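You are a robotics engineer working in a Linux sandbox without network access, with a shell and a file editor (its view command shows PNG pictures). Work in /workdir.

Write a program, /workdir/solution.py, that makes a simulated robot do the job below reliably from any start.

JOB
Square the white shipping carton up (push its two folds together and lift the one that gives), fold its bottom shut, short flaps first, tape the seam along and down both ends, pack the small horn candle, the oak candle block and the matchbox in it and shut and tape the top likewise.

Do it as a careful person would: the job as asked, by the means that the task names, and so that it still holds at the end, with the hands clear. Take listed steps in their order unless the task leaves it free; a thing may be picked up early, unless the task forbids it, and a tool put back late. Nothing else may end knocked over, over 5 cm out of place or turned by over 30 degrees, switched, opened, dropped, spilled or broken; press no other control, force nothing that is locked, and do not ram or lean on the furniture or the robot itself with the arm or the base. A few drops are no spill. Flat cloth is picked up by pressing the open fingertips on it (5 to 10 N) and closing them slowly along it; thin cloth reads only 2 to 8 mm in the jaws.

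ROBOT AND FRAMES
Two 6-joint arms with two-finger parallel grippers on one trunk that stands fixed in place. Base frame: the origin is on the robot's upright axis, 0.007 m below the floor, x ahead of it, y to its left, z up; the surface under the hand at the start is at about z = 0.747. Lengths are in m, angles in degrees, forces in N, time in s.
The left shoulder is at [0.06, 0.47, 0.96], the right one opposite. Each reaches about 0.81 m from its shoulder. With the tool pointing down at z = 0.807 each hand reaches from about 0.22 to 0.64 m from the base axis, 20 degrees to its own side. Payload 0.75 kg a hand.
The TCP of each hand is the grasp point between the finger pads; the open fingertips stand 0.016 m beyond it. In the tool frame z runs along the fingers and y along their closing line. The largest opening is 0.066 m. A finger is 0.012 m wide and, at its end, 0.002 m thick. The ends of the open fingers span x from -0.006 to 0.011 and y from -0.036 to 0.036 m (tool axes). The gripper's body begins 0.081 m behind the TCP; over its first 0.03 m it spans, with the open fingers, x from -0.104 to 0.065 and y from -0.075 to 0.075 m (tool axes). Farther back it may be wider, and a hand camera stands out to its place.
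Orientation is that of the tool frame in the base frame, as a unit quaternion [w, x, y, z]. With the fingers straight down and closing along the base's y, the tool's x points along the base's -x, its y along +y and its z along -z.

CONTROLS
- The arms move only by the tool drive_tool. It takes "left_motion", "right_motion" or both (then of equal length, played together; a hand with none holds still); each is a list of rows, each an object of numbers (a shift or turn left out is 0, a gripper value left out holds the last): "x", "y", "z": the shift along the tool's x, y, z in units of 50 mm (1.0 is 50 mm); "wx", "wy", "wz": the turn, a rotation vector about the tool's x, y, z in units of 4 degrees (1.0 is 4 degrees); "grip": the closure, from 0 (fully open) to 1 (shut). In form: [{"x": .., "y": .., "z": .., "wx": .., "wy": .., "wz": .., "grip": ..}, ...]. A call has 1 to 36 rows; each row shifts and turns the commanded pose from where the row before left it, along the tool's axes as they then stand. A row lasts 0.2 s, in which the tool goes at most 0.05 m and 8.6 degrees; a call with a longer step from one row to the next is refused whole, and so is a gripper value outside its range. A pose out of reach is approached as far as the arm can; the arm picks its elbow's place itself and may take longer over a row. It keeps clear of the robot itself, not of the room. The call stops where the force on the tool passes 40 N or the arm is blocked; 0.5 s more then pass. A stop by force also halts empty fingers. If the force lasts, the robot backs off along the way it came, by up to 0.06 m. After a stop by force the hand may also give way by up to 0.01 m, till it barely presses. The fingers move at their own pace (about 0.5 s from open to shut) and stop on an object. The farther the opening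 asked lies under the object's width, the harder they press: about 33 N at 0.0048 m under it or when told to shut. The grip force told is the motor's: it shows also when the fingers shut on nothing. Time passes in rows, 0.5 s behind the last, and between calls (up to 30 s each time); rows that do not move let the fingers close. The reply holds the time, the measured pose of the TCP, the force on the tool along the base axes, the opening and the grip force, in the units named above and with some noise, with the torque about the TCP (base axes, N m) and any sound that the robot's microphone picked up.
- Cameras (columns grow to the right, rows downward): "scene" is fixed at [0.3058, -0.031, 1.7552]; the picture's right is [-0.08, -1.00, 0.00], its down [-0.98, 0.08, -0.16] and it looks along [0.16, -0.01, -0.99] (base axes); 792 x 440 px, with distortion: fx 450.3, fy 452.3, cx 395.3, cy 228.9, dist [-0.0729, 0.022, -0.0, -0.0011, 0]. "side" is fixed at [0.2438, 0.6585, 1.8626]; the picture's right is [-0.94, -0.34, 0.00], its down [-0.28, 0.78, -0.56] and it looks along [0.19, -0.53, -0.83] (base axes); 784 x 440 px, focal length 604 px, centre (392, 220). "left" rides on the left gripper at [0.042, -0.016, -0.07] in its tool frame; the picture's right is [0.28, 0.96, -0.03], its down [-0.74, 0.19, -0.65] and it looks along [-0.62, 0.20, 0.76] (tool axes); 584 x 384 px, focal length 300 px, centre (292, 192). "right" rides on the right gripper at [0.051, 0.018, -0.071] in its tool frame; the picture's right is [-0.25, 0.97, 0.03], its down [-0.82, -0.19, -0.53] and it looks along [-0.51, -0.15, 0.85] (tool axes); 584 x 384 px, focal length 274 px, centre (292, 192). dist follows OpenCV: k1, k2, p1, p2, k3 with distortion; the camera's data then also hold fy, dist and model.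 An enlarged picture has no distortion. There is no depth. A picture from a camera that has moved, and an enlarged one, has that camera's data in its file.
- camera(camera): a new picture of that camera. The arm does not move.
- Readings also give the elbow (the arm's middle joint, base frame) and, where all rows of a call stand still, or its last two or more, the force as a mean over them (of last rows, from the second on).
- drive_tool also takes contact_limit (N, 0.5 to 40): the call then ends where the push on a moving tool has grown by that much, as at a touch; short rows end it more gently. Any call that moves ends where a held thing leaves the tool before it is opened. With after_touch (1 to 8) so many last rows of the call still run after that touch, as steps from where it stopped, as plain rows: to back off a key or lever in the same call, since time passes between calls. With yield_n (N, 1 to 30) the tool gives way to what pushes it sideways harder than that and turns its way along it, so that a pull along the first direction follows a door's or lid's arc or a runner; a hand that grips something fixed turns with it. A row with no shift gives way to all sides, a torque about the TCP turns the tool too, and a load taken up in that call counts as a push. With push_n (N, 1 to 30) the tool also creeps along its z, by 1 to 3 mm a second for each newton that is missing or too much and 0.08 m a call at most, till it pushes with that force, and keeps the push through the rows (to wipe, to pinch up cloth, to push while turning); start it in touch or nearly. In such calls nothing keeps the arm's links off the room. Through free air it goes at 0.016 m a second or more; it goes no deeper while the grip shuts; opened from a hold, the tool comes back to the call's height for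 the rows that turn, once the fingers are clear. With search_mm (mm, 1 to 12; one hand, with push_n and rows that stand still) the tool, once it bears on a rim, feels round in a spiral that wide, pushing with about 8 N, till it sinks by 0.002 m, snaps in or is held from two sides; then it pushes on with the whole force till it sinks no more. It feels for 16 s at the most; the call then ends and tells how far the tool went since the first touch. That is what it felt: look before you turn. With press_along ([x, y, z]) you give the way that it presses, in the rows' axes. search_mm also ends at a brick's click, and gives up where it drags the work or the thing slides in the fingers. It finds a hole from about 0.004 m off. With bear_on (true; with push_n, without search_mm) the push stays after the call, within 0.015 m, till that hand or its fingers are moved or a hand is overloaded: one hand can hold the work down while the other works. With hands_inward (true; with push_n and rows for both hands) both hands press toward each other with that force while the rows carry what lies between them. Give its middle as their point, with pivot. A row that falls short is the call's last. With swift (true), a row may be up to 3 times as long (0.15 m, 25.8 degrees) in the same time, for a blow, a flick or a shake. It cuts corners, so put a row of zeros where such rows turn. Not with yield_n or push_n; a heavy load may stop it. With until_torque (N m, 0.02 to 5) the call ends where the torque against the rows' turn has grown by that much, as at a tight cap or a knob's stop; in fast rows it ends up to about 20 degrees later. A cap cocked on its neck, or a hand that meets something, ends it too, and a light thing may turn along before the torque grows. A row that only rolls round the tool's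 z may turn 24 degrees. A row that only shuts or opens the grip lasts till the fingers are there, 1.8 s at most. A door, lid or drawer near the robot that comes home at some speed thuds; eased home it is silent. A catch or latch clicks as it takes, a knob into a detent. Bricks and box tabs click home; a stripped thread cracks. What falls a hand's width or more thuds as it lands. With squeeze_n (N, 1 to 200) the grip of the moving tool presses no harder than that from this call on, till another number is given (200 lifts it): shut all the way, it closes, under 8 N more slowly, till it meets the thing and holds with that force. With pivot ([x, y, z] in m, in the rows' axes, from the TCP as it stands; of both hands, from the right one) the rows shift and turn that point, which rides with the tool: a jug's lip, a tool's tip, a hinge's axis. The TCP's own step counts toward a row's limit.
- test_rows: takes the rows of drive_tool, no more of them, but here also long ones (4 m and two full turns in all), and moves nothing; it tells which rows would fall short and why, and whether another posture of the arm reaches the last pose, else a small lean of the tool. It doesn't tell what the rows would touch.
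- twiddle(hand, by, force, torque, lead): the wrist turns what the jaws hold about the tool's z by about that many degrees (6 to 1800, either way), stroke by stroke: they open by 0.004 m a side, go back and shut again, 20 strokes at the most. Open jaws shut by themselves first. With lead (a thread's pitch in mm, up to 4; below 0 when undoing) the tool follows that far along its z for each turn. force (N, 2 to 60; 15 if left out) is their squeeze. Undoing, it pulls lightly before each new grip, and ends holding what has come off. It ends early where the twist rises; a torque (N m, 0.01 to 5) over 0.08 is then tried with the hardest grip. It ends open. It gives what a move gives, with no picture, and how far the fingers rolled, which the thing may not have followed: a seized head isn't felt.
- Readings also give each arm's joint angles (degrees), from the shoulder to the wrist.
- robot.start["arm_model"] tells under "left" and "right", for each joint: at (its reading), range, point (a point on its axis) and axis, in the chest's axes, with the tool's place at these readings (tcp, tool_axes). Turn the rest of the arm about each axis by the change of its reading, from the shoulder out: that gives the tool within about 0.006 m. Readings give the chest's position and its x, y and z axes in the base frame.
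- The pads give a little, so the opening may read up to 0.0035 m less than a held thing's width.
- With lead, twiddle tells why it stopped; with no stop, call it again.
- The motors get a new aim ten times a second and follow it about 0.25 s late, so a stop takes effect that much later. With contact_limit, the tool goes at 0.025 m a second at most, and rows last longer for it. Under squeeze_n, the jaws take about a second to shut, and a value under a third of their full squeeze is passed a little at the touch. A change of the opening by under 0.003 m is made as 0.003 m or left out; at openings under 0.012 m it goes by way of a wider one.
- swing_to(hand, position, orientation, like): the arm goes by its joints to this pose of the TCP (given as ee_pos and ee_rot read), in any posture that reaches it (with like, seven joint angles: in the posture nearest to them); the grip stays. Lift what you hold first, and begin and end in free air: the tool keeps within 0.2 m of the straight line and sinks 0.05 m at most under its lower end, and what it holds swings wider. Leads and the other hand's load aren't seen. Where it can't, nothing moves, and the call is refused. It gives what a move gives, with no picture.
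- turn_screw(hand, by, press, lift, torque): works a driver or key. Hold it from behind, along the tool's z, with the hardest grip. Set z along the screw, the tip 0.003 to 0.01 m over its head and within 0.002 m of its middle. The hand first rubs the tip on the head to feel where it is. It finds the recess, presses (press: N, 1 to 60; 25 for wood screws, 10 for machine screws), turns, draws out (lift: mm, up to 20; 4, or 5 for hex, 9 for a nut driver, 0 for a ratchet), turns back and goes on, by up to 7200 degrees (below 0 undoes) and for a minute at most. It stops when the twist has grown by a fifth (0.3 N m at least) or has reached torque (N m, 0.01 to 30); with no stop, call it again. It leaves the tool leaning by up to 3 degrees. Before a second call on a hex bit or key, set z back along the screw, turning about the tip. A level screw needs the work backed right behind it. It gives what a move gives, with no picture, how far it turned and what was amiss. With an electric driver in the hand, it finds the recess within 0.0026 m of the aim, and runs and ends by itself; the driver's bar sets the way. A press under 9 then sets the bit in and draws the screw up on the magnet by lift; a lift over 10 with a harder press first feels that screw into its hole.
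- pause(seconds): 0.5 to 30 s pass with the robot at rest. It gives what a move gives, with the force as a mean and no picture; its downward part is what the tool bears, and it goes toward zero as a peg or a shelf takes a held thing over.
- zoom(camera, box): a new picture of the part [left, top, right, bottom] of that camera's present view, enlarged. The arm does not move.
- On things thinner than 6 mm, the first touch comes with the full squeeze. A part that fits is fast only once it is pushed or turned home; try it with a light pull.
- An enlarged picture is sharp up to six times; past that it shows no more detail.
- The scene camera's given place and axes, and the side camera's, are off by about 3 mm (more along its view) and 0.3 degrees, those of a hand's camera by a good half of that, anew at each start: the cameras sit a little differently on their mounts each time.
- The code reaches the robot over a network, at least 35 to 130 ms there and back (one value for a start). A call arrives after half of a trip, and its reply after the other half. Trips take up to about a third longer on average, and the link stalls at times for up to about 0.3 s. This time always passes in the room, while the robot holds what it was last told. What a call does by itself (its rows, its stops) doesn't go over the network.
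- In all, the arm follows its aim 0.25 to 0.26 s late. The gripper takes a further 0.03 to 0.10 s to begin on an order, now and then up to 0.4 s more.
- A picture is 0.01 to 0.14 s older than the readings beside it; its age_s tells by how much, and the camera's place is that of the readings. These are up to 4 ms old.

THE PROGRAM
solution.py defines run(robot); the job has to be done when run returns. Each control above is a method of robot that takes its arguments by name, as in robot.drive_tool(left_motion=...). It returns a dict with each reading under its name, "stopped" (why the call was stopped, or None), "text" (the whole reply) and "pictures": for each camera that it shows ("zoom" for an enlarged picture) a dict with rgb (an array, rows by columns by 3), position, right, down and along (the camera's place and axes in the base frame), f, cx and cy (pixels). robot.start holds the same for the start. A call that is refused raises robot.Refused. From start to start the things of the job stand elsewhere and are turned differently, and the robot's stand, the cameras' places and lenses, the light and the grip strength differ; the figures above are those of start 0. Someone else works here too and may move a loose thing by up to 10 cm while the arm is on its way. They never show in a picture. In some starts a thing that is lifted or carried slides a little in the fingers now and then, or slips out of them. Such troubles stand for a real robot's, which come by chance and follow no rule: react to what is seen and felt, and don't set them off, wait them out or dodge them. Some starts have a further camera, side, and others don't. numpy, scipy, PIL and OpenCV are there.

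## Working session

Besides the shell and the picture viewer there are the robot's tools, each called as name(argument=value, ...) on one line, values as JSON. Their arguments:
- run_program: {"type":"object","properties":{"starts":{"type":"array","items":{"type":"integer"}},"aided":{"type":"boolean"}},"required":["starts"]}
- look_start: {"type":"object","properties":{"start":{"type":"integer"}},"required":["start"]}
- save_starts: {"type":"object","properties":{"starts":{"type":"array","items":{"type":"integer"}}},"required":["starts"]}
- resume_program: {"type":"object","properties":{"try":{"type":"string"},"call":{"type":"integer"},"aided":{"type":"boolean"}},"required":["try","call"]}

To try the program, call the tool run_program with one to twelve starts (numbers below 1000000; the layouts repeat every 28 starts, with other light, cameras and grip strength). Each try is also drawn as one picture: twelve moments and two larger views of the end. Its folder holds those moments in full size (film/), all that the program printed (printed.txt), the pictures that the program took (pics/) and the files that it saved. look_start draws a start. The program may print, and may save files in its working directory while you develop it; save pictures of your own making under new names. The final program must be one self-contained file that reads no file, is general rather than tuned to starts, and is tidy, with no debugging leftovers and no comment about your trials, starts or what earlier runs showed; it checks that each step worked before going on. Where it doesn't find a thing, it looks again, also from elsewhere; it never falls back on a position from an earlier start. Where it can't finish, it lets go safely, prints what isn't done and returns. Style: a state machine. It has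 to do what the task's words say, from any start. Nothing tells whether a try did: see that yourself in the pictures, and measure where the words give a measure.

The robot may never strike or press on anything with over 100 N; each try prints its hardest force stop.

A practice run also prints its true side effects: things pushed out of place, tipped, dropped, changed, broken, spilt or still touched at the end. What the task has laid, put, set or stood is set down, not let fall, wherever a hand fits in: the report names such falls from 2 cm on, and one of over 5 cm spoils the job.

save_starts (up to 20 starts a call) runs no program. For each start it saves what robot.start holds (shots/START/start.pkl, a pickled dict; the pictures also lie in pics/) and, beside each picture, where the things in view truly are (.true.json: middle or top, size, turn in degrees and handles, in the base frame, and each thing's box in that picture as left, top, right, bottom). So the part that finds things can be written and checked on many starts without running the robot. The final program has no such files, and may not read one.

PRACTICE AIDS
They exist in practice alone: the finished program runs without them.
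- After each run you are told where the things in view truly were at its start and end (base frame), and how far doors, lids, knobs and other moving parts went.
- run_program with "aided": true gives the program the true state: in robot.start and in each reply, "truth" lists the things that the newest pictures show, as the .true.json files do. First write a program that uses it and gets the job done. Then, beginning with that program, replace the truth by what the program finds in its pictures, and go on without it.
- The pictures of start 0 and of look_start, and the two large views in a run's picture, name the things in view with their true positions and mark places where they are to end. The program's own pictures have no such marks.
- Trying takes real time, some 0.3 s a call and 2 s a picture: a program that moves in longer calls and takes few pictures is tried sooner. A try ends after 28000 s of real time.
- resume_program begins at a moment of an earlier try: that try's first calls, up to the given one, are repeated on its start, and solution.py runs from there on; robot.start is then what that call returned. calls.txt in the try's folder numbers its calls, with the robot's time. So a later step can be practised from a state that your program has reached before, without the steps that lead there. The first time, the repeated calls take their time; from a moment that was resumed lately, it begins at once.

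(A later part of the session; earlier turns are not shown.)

```bash
cd /workdir && cat src/10_motion.py; sed -n '/^class Gun/,$p' src/25_things.py; sed -n '/^def fit_carton/,/^def /p' src/30_vision.py; grep -n "^def \|^class " src/30_vision.py
```

```text
# ---------------------------------------------------------------- the arms

UPPER_ARM, FOREARM, HAND_LENGTH, ELBOW_CRANK = 0.3059, 0.3, 0.1997, np.radians(11.25)
TRUNK_LEAN = 0.5
JOINT_LIMITS = np.radians([[-170, 170], [-100, 67], [22, 174], [-170, 170], [-101, 122], [-171, 171]])
EASY_RANGE = np.radians([[-165, 165], [-95, 64], [38, 170], [-165, 165], [-98, 119], [-166, 166]])
STIFFNESS = vec(82, 230, 280, 60, 120, 33)                     # N m per radian
SAG = np.radians([0, 0.15, 0.19, 0.8, 0.45, 1.0])              # per N m of the arm's weight
DEAD_BAND = np.radians([0.23, 0.03, 0.24, 0.12, 0.07, 0.26])   # what friction holds back
LOAD_BAND = np.radians([0, 0.092, 0.05, 0.04, 0.04, 0.1])      # and per N m on the joint
OPEN = 0.066
TIP = vec(0.004, 0, 0.016)
# How far the joints' zeros, the shoulder's place and lean and the hand camera's place may be off.
ARM_ERRORS = np.r_[np.radians([0.8, 0.8, 0.8, 3, 1.2, 2.5]), [0.003] * 3, np.radians([0.3, 0.3]), [0.002] * 3]
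# Which of an arm's balls belong together.
FINGER_PARTS = [slice(14, 24), slice(24, 34)]
ARM_PARTS = [slice(0, 7), slice(7, 14), slice(34, 48), slice(48, 53), slice(53, 58)]

# A pose of the TCP, with the jaws' opening and the force to press with at the point `at`.
Way = namedtuple('Way', 'p R opening force at', defaults=(None, ZERO, TIP))


def placed(point, R, opening=None, force=ZERO, at=TIP):
    """The way point that brings the point `at` of the tool to `point`."""
    return Way(point - R @ at, R, opening, force, at)


def swung(way, pivot, axis, degrees, step=ZERO):
    Q = turn(axis, degrees)
    return way._replace(p=pivot + Q @ (way.p - pivot) + step, R=Q @ way.R)


def backed(way, distance, step=ZERO):
    """The way point drawn back along the fingers, pressing on nothing."""
    return way._replace(p=way.p - way.R[:, 2] * distance + step, force=ZERO)


def ease(q):
    """How many degrees the joints stay from their limits, from a stretched elbow and from a straight wrist."""
    return float(np.degrees(min(np.minimum(q - EASY_RANGE[:, 0], EASY_RANGE[:, 1] - q).min(), abs(q[4]) - 0.17)))


def rot_y(a):
    c, s = np.cos(a), np.sin(a)
    return np.array([[c, 0, s], [0, 1, 0], [-s, 0, c]])


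def rot_z(a):
    c, s = np.cos(a), np.sin(a)
    return np.array([[c, -s, 0], [s, c, 0], [0, 0, 1]])


@lru_cache(maxsize=64)
def hand_balls(opening):
    """Balls (x, y, z, radius in the tool frame) that fill the gripper."""
    finger = [(5, 1, 12, 5), (4, 4, 1, 8), (-4, 7, -14, 9), (8, 7, -14, 9), (-12, 10, -30, 11), (9, 10, -30, 11),
              (-19, 12, -45, 12), (15, 12, -45, 12), (-12, 14, -62, 12), (8, 14, -62, 12)]
    balls = [(x, side * (y + 500 * opening), z, r) for side in (-1, 1) for x, y, z, r in finger]
    balls += [(x, y, -85, 15) for x in (-12, 4) for y in (-63, -42, 42, 63)]
    balls += [(x, y, -85, 15) for x in (-22, 15) for y in (-20, 0, 20)]
    balls += [(x, y, z, 18) for x, z in ((-78, -118), (-97, -110)) for y in (-11, 11)]
    balls += [(-55, 0, -120, 15), (53, -16, -80, 14), (53, 16, -80, 14), (-10, 0, -115, 32), (0, 0, -155, 36),
              (0, 0, -200, 40)]
    return np.array(balls) / 1000


class Arm:
    """Kinematics of one arm, as its motors read it and as the cameras find it."""

    def __init__(self, name):
        self.name = name
        self.sign = -1 if name == 'left' else 1
        self.shoulder = vec(0.06, -0.47 * self.sign, 0.96)
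        self.error = np.zeros(len(ARM_ERRORS))
        self.bias = np.zeros(6)
        self.direction = np.zeros(6)
        self.grip = None    # the thing that it carries, in the tool frame
        self.busy = False   # it must stay where it is
        self.read = self.q = self.command = self.way = None
        self.width = self.squeeze = 0.0
        self.force = self.torque = ZERO

    @property
    def error(self):
        return self._error

    @error.setter
    def error(self, values):
        self._error = values
        self.offsets, self.shift, lean, self.eye_error = np.split(values, [6, 9, 11])
        self.lean = exp_rot(np.r_[lean, 0]) @ turn(Y, TRUNK_LEAN)

    def chain(self, q):
        """TCP, tool axes, joint points and joint axes of the ideal arm."""
        s = self.sign
        base = rot_z(s * q[0])
        elbow = self.shoulder + base @ rot_y(q[1] + ELBOW_CRANK)[:, 2] * UPPER_ARM
        fore = base @ rot_y(q[1] + q[2])
        wrist = elbow + fore[:, 2] * FOREARM
        rolled = fore @ rot_z(s * q[3])
        R = rolled @ rot_y(q[4]) @ rot_z(s * q[5])
        points = np.array([self.shoulder, self.shoulder, elbow, wrist, wrist, wrist])
        axes = np.array([Z * s, base[:, 1], base[:, 1], fore[:, 2] * s, rolled[:, 1], R[:, 2] * s])
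        return wrist + R[:, 2] * HAND_LENGTH, R, points, axes

    def true_pose(self, q):
        p, R = self.chain(q + self.offsets)[:2]
        return self.shoulder + self.shift + self.lean @ (p - self.shoulder), self.lean @ R

    def pose(self):
        return self.true_pose(self.read)

    def point(self, at=TIP):
        p, R = self.pose()
        return p + R @ at

    def postures(self, way):
        """The joint readings that give a true pose: with the wrist bent down, and with it bent up."""
        s = self.sign
        R = self.lean.T @ way.R
        w = self.lean.T @ (way.p - self.shoulder - self.shift) - R[:, 2] * HAND_LENGTH
        d = norm(w)
        if not 0.1 < d < UPPER_ARM + FOREARM:
            return []
        waist = np.arctan2(w[1], w[0])
        lift = (np.arctan2(np.hypot(w[0], w[1]), w[2]) - ELBOW_CRANK
                - np.arccos((UPPER_ARM ** 2 + d * d - FOREARM ** 2) / (2 * UPPER_ARM * d)))
        bend = np.pi + ELBOW_CRANK - np.arccos(
            (UPPER_ARM ** 2 + FOREARM ** 2 - d * d) / (2 * UPPER_ARM * FOREARM))
        M = (rot_z(waist) @ rot_y(lift + bend)).T @ R
        pitch = np.arccos(np.clip(M[2, 2], -1, 1))
        both = [vec(s * waist, lift, bend, s * np.arctan2(k * M[1, 2], k * M[0, 2]), k * pitch,
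                    s * np.arctan2(k * M[2, 1], -k * M[2, 0])) - self.offsets for k in (1, -1)]
        return [q for q in both if np.all(q > JOINT_LIMITS[:, 0]) and np.all(q < JOINT_LIMITS[:, 1])]

    def solve(self, way, near):
        return min(self.postures(way), key=lambda q: abs(q[3] - near[3]), default=None)

    def plan(self, ways):
        """The ease of a run of way points and its postures, with the wrist bent down where that is easy."""
        plans = [(-90, [])]
        for q in self.postures(ways[0]):
            path = [q]
            for way in ways[1:]:
                q = self.solve(way, q)
                if q is None or abs(q[3] - path[-1][3]) > 1.6:
                    break
                path.append(q)
            else:
                plans.append((min(map(ease, path)), path))
        return max(plans, key=lambda plan: min(plan[0], 6))

    def balls(self, q, opening=None):
        """Balls that fill the arm, and last what it holds, in the base frame."""
        p, R, points, _ = self.chain(q + self.offsets)
        local = hand_balls(self.width if opening is None else opening)
        if self.grip is not None:
            local = np.vstack([local, self.grip.balls])
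        t = np.linspace(0, 0.85, 7)[:, None]
        links = points[2] + np.vstack([(points[0] - points[2]) * t[::-1], (points[3] - points[2]) * t])
        centres = (np.vstack([links, p + local[:, :3] @ R.T]) - self.shoulder) @ self.lean.T
        return np.c_[centres + self.shoulder + self.shift, np.r_[np.full(14, 0.04), local[:, 3]]]

    def give(self, q, force, at):
        """How far the soft joints lag behind their command under weight and force."""
        p, R, points, axes = self.chain(q)

        def torque(point, f):
            return np.sum(axes * np.cross(point - points, f), axis=1)

        elbow, wrist = points[2], points[3]
        weight = (torque(self.shoulder * 0.35 + elbow * 0.65, -7.85 * Z) * vec(1, 1, 0, 0, 0, 0)
                  + torque(elbow * 0.4 + wrist * 0.6, -6.87 * Z) * vec(1, 1, 1, 0, 0, 0)
                  + torque(wrist + R @ vec(-0.01, 0, 0.085), -7.85 * Z))
        outer = torque(p + R @ at, -force)
        if self.grip is not None:
            outer += torque(p + R @ self.grip.at(self.grip.balance), -Z * self.grip.weight)
        friction = (DEAD_BAND + LOAD_BAND * np.abs(weight + outer)) * self.direction
        return SAG * weight + outer / STIFFNESS - friction

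    def aim(self, q, force, at):
        """The pose to command so that the joints come to rest at q."""
        self.direction = np.clip(self.direction + (q - self.q) / np.radians(0.12), -1, 1)
        self.q = q
        return self.chain(q - self.give(q, force, at) - self.bias)[:2]

    def take(self, reply):
        self.read = np.radians(np.delete(reply[self.name + '_joint angles'], 2))
        w, x, y, z = reply[self.name + '_ee_rot']
        self.read_pose = vec(*reply[self.name + '_ee_pos']), Rotation.from_quat([x, y, z, w]).as_matrix()
        p, R, points, axes = self.chain(self.read)
        jacobian = np.cross(axes, p - points).T
        self.read = self.read + jacobian.T @ np.linalg.solve(
            jacobian @ jacobian.T + 0.01 * np.eye(3), self.read_pose[0] - p)
        self.width = reply[self.name + '_width']
        self.squeeze = reply[self.name + '_gripper_force']
        self.force = vec(*reply[self.name + '_ft_force'])
        self.torque = vec(*reply[self.name + '_ft_torque'])

    def stand(self):
        """Plan on from where the arm really is."""
        self.q = self.read
        self.way = Way(*self.pose())

    def shifted(self, step=ZERO, opening=None, force=ZERO):
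        return Way(self.way.p + step, self.way.R, opening, force, self.way.at)
class Gun(Thing):
    """The tape gun lies on its side plate; x runs from its handle toward its roller."""

    name, breadth, fingertips, size_spread = 'tape gun', 24, (10, 11), 0.001
    squeeze, weight, balance = 200, 4.5, vec(62, 5, 29)
    lean = 38   # so taken, the handle's tail bears on the hand and the gun cannot droop
    roll, roller = vec(77, 27, 0), vec(183.5, -34, 0)
    shell = np.array([(x, 0, 29, 16) for x in range(-97, 12, 20)]
                     + [(77 + 29 * cos(a), 27 + 29 * sin(a), 29, 27) for a in range(0, 360, 45)]
                     + [(x, y, z, 13) for x, y in ((183, -34), (165, -45), (160, -15)) for z in (15, 43)]
                     + [(134, -13, 29, 25), (97, -28, 29, 20)])

    def parts(self, eye):
        side = 1 if eye[2] > 29 else -1
        face = Z * (29 + 24 * side)
        view = unit((eye - Z * 29) * (Y + Z))
        handle = flanks([(x, 0, 29, 6 + 6 * abs(view[2]) + 11 * abs(view[1])) for x in (-106, 8)], eye, 7)
        hub, roll, roller = (ring(centre + face, radius, count)[::side, ::side] for centre, radius, count in (
            (self.roll, 37.5, 14), (self.roll, 54, 14), (self.roller, 12, 6)))
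        return [(hub, RED), (handle, RED), (roll, PLAIN), (roller, DARK)]


GOODS = Horn, Block, Matchbox
def fit_carton(views, carton, spread, loose=1.0):
    """Fits the carton's pose; `loose` tells how far its walls and flaps may have swung."""
    folds = np.full((2, 4), 3.0)
    folds[carton.upper] = 10
    return fit(views, carton.nudged, np.r_[spread * 2, spread * 2, 0.002, 1.5, 1.5, 8, 6 * loose, folds.ravel() * loose], spread)


# A plan of the table, in which things are searched for.
CELL = 0.003
PLAN = np.stack(np.meshgrid(np.arange(0.14, 0.8, CELL), np.arange(-0.85, 0.9, CELL), 0, indexing='ij'), -1)[:, :, 0]


def cells(points):
10:def sample(image, pixels, outside=0):
16:class Stand:
23:class View:
115:def fit(views, build, sigma, spread):
148:def calibrate(views, carton):
163:def fit_carton(views, carton, spread, loose=1.0):
175:def cells(points):
180:def disc(radius):
184:def plan_pictures(views, height, blur=0.7):
191:def find_flat(views, table):
213:def fit_thing(views, thing, spread, lift=0.001):
218:def refit(views, thing):
224:def match_scores(views, strokes, ink, table, yaws):
247:def blot_scores(views, balls, table, region, yaws):
266:def search(views, kind, table, region):
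288:class Ground:
```

```bash
cd /workdir && sed -n 1,162p src/30_vision.py; sed -n 184,222p src/30_vision.py; sed -n '/^class Thing/,/^class Horn/p' src/25_things.py
```

```text
# ---------------------------------------------------------------- seeing

# Turns log RGB into brightness and two colour channels. Colour counts more, as shadows leave it alone.
CONTRAST = np.array([[1 / 3, 1 / 3, 1 / 3], [1.3, -1.3, 0], [0.6, 0.6, -1.2]], np.float32)
LOGARITHM = np.log(np.arange(256, dtype=np.float32) + 14)


def sample(image, pixels, outside=0):
    flat = pixels.reshape(-1, pixels.shape[-2], 2).astype(np.float32)
    values = cv2.remap(image, flat, None, cv2.INTER_LINEAR, borderValue=outside)
    return values.reshape(pixels.shape[:-1] + image.shape[2:])


class Stand:
    """How a fixed camera truly sits."""

    def __init__(self):
        self.error = np.zeros(6)


class View:
    """A picture, with its camera's place and the parts that the arms hide."""

    def __init__(self, picture, carrier, arms):
        self.carrier = carrier
        self.rgb = np.ascontiguousarray(picture['rgb'], np.uint8)
        self.focal = vec(picture['f'], picture.get('fy', picture['f']))
        self.middle = vec(picture['cx'], picture['cy']) - 0.5
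        self.distortion = picture.get('dist')
        position = vec(*picture['position'])
        axes = frame(vec(*picture['along']), x=vec(*picture['right']))
        if isinstance(carrier, Arm):
            p, R = carrier.read_pose
            position, axes, self.q = R.T @ (position - p), R.T @ axes, carrier.read
        self.mount = position, axes
        self.postures = [(arm, arm.read, arm.width) for arm in arms]
        self.place()
        self.mask()

    def place(self):
        position, axes = self.mount
        if isinstance(self.carrier, Arm):
            p, R = self.carrier.true_pose(self.q)
            self.eye, self.axes = p + R @ (position + self.carrier.eye_error), R @ axes
        else:
            self.eye, self.axes = position + self.carrier.error[:3], exp_rot(self.carrier.error[3:]) @ axes
        return self.eye

    def project(self, points):
        local = (points - self.eye) @ self.axes
        flat = local[..., :2] / np.maximum(local[..., 2:], 1e-3)
        if self.distortion is not None:
            k1, k2, p1, p2 = self.distortion[:4]
            square = np.minimum(np.sum(flat ** 2, axis=-1, keepdims=True), 2)
            flat = (flat * (1 + k1 * square + k2 * square ** 2 + 2 * (flat @ [p2, p1])[..., None])
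                    + square * [p2, p1])
        return np.clip(flat * self.focal + self.middle, -2e4, 2e4)

    def mask(self):
        hidden = np.zeros(self.rgb.shape[:2], np.uint8)
        rim = np.array([d for d in itertools.product((-1, 0, 1), repeat=3) if any(d)], float)
        rim /= np.linalg.norm(rim, axis=1)[:, None]
        for arm, q, width in self.postures:
            balls = arm.balls(q, width)
            own = arm is self.carrier
            for part in FINGER_PARTS if own else FINGER_PARTS + ARM_PARTS:
                points = balls[part, None, :3] + rim * (balls[part, None, 3:] + (0.003 if own else 0.008))
                points = points[(points - self.eye) @ self.axes[:, 2] > 0.01]
                if len(points):
                    cv2.fillConvexPoly(hidden, cv2.convexHull(self.project(points).astype(np.int32)), 1)
        self.free = 1 - hidden.astype(np.float32)

    def shows(self, points):
        return sample(self.free, self.project(points)) > 0.99

    @lru_cache(maxsize=28)
    def blurred(self, sigma):
        return cv2.GaussianBlur(cv2.transform(cv2.LUT(self.rgb, LOGARITHM), CONTRAST), (0, 0), sigma)

    def edges(self, shape, spread):
        """Looks for each visible stroke of a shape's outline, about `spread` metres to either side.

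        Gives the strokes' indices, their normals, where their middles are seen and how clearly.
        """
        strokes = shape.outline(self.eye)
        pixels = self.project(strokes)
        chord = pixels[:, -1] - pixels[:, 0]
        length = np.linalg.norm(chord, axis=1)
        index = np.flatnonzero(shape.visible(strokes, self.eye) & self.shows(strokes).all(axis=1) & (length > 3))
        if not len(index):
            return index, np.zeros((0, 2)), np.zeros((0, 2)), np.zeros(0)
        pixels, normal = pixels[index], (chord[:, ::-1] * [1, -1])[index] / length[index, None]
        width = max(1.0, spread * self.focal[0] / norm(strokes[index].mean(axis=(0, 1)) - self.eye))
        blur = float(np.clip(2 ** np.round(np.log2(width / 5)), 0.7, 4))
        steps = np.arange(-np.ceil(4 * width / blur) - 4, np.ceil(4 * width / blur) + 5) * blur / 2
        grid = pixels[:, :, None] + steps[:, None] * normal[:, None, None]
        profile = sample(self.blurred(blur), grid).mean(axis=1)
        free = sample(self.free, grid).min(axis=1) > 0.99
        change = profile[:, 6:] - profile[:, :-6]
        ink = np.broadcast_to(shape.ink, (len(strokes), 3))[index, None]
        size = np.linalg.norm(change, axis=2) * np.where(np.sum(change * ink, axis=2) < 0, 0.3, 1)
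        before, here, after = size[:, :-2], size[:, 1:-1], size[:, 2:]
        peak = (here >= before) & (here > after) & free[:, :-8] & free[:, 8:]
        strength = peak * here ** 2 / (here ** 2 + 0.12 ** 2)
        offset = steps[4:-4] + blur / 4 * (after - before) / np.maximum(2 * here - before - after, 1e-6) * peak
        best = np.arange(len(index)), np.argmax(strength * np.exp(-0.5 * (offset / width) ** 2), axis=1)
        return index, normal, pixels.mean(axis=1) + offset[best][:, None] * normal, strength[best]


Fit = namedtuple('Fit', 'shape support count error')


def fit(views, build, sigma, spread):
    """Moves the shape build(x) onto the edges in the views; x has the prior spread `sigma`.

    Gives the shape, the share of its visible outline that is borne out, how many strokes
    that outline has, and how unsure x remains.
    """
    sigma = np.array(sigma, float)
    x = np.zeros(len(sigma))

    def misfit(values):
        shape = build(values * sigma)
        return np.concatenate([
            np.sum((view.project(shape.outline(view.place())[index]).mean(axis=1) - seen) * normal, axis=1)
            for view, (index, normal, seen, _) in zip(views, found)])

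    for reach in np.r_[np.geomspace(spread, 0.001, int(2.5 * np.log(spread / 0.001)) + 2), 0.001]:
        shape = build(x * sigma)
        scales = [view.focal[0] / norm(view.place() - shape.centre) for view in views]
        found = [view.edges(shape, reach) for view in views]
        strength = np.concatenate([f[3] for f in found])
        noise = np.concatenate([np.full(len(f[0]), np.hypot(0.4, 0.4 * reach * s)) for f, s in zip(found, scales)])
        residual = misfit(x) / noise
        jacobian = np.column_stack([(misfit(x + d * 0.01) / noise - residual) / 0.01 for d in np.eye(len(x))])
        step = np.zeros(len(x))
        for _ in range(6):
            weighted = jacobian.T * strength / (1 + (residual + jacobian @ step) ** 2) / 2
            information = weighted @ jacobian + np.eye(len(x))
            step = -np.linalg.solve(information, weighted @ residual + x)
        x = x + step
    support = np.sum(strength / (1 + (residual + jacobian @ step) ** 4 / 30)) / max(len(strength), 1)
    return Fit(build(x * sigma), support, len(strength), np.sqrt(np.diag(np.linalg.inv(information))) * sigma)


def calibrate(views, carton):
    """Finds the arms' and the cameras' errors from their views of the flat carton."""
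    carriers = list(dict.fromkeys(view.carrier for view in views))
    priors = [ARM_ERRORS if isinstance(c, Arm) else np.repeat([0.004, 0.006], 3) for c in carriers]
    sigma = [vec(0.03, 0.03, 0.015, 6, 0.3)] + priors

    def build(x):
        place, *errors = np.split(x, np.cumsum([len(s) for s in sigma])[:-1])
        for carrier, error in zip(carriers, errors):
            carrier.error = error
        return Carton.lying(carton.centre + place[:3], bearing(carton.R[:, 0]) + place[3], carton.corner + place[4])

    return fit(views, build, np.concatenate(sigma), 0.03)


def plan_pictures(views, height, blur=0.7):
    """What each view shows of a level plane, and where it shows it."""
    for view in views:
        pixels = view.project(PLAN + Z * height)
        yield sample(view.blurred(blur), pixels), (sample(view.free, pixels) > 0.99).astype(np.float32)


def find_flat(views, table):
    """The two ways in which the flat carton may lie on the whitest rectangle of its size."""
    total, weight = 0, 0.3
    for colours, shown in plan_pictures(views, table + 0.01):
        white = colours @ Carton.ink
        if shown.sum() > 2000:
            low, high = np.percentile(white[shown > 0], [15, 93])
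            total = total + shown * np.clip((white - low) / max(high - low, 0.3) - 0.55, -0.4, 0.4)
            weight = weight + shown
    white = (total / weight).astype(np.float32)
    offsets = np.stack(np.mgrid[-95:96, -95:96], -1) * CELL
    reachable = (PLAN[..., 0] > 0.28) & (PLAN[..., 0] < 0.62) & (np.abs(PLAN[..., 1]) < 0.45)
    found = []
    for yaw in range(-150, 30, 5):
        beyond = np.max(np.abs(offsets @ turn(Z, yaw)[:2, :2]) - [(LENGTH + WIDTH) / 2, HALF_WALL + FLAP], axis=2)
        inside, around = beyond < 0, (beyond > 0) & (beyond < 0.04)
        score = cv2.filter2D(white, -1, inside / inside.sum() - 0.8 * around / around.sum()) * reachable
        found.append((score.max(), yaw, PLAN.reshape(-1, 3)[score.argmax()]))
    _, yaw, centre = max(found, key=lambda f: f[0])
    return [Carton.lying(centre + Z * (table + FLAT_HEIGHT), yaw + k, FLAT_CORNER) for k in (0, 180)]


def fit_thing(views, thing, spread, lift=0.001):
    views = [view for view in views if view.shows(thing.balls[None, :, :3]).any()] or views[:1]
    return fit(views, thing.nudged, [spread * 2, spread * 2, lift, 15, thing.size_spread], spread)


def refit(views, thing):
    """The best of the fits from the thing's pose and from those that look much like it."""
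    return max((fit_thing(views, thing.nudged([*thing.R[:, 0] * slide, turned, 0]), 0.004)
                for slide, turned in thing.look_alikes), key=lambda found: found.support)

class Thing:
    """A loose thing. Its measures are in mm, from the spot on the table under its grasp."""

    name = ''
    symmetry = 360    # the turn after which it looks the same
    shell = None      # balls (x, y, z, radius) that fill it
    breadth = 0       # between the jaws
    fingertips = 0, 0 # how far ahead of its spot and how high they take it
    turns = (0,)      # the ways round in which a hand can take it
    play = 10         # by how many degrees the open jaws may stand askew
    squeeze, weight, balance = 12, 0.5, ZERO
    size_spread = 0.06
    look_alikes = (0, 0), (0, -7), (0, 7)   # shifts along x and turns that a fit may mistake
    sure = 0.58       # the support with which it counts as seen

    def __init__(self, centre, R, size=1.0):
        self.centre, self.R, self.size = centre, R, size

    def parts(self, eye):
        """Pairs of strokes and of how their inside differs in colour; the most telling first."""
        raise NotImplementedError

    def at(self, local):
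        return self.centre + local @ self.R.T * (self.size / 1000)

    @cached_property
    def ink(self):
        return np.vstack([np.tile(ink, (len(strokes), 1)) for strokes, ink in self.parts(Z * 1000)])

    @cached_property
    def balls(self):
        return np.c_[self.at(self.shell[:, :3]), self.shell[:, 3] * self.size / 1000]

    @property
    def box(self):
        low, high = (self.shell[:, :3] - self.shell[:, 3:]).min(axis=0), (self.shell[:, :3] + self.shell[:, 3:]).max(axis=0)
        return Box(self.at((low + high) / 2), self.R, (high - low - 4) * self.size / 2000)

    @property
    def width(self):
        return self.breadth * self.size / 1000

    def outline(self, eye):
        return self.at(np.vstack([strokes for strokes, _ in self.parts((eye - self.centre) @ self.R * 1000)]))

    def visible(self, strokes, eye):
        return np.ones(len(strokes), bool)

    def grasp(self, turned, lean, roll=0):
        """The way point at which the open jaws stand round it."""
        toward = heading(bearing(self.R[:, 0]) + turned)
        opening = min(OPEN, self.width + 0.026)
        ahead, height = vec(*self.fingertips) / 1000
        return placed(self.centre + toward * ahead + Z * (height + abs(sin(roll)) * opening / 2),
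                      turn(toward, roll) @ leaning(toward, lean), opening)

    def carried(self, p, R):
        """From a frame with this origin and these axes into the base frame."""
        return type(self)(p + R @ self.centre, R @ self.R, self.size)

    def gripped(self, p, R):
        return self.carried(-p @ R, R.T)

    def nudged(self, x):
        """Shifted by x[:3], turned by x[3] and grown by x[4]."""
        return type(self)(self.centre + x[:3], turn(Z, x[3]) @ self.R, self.size + x[4])


class Horn(Thing):
```

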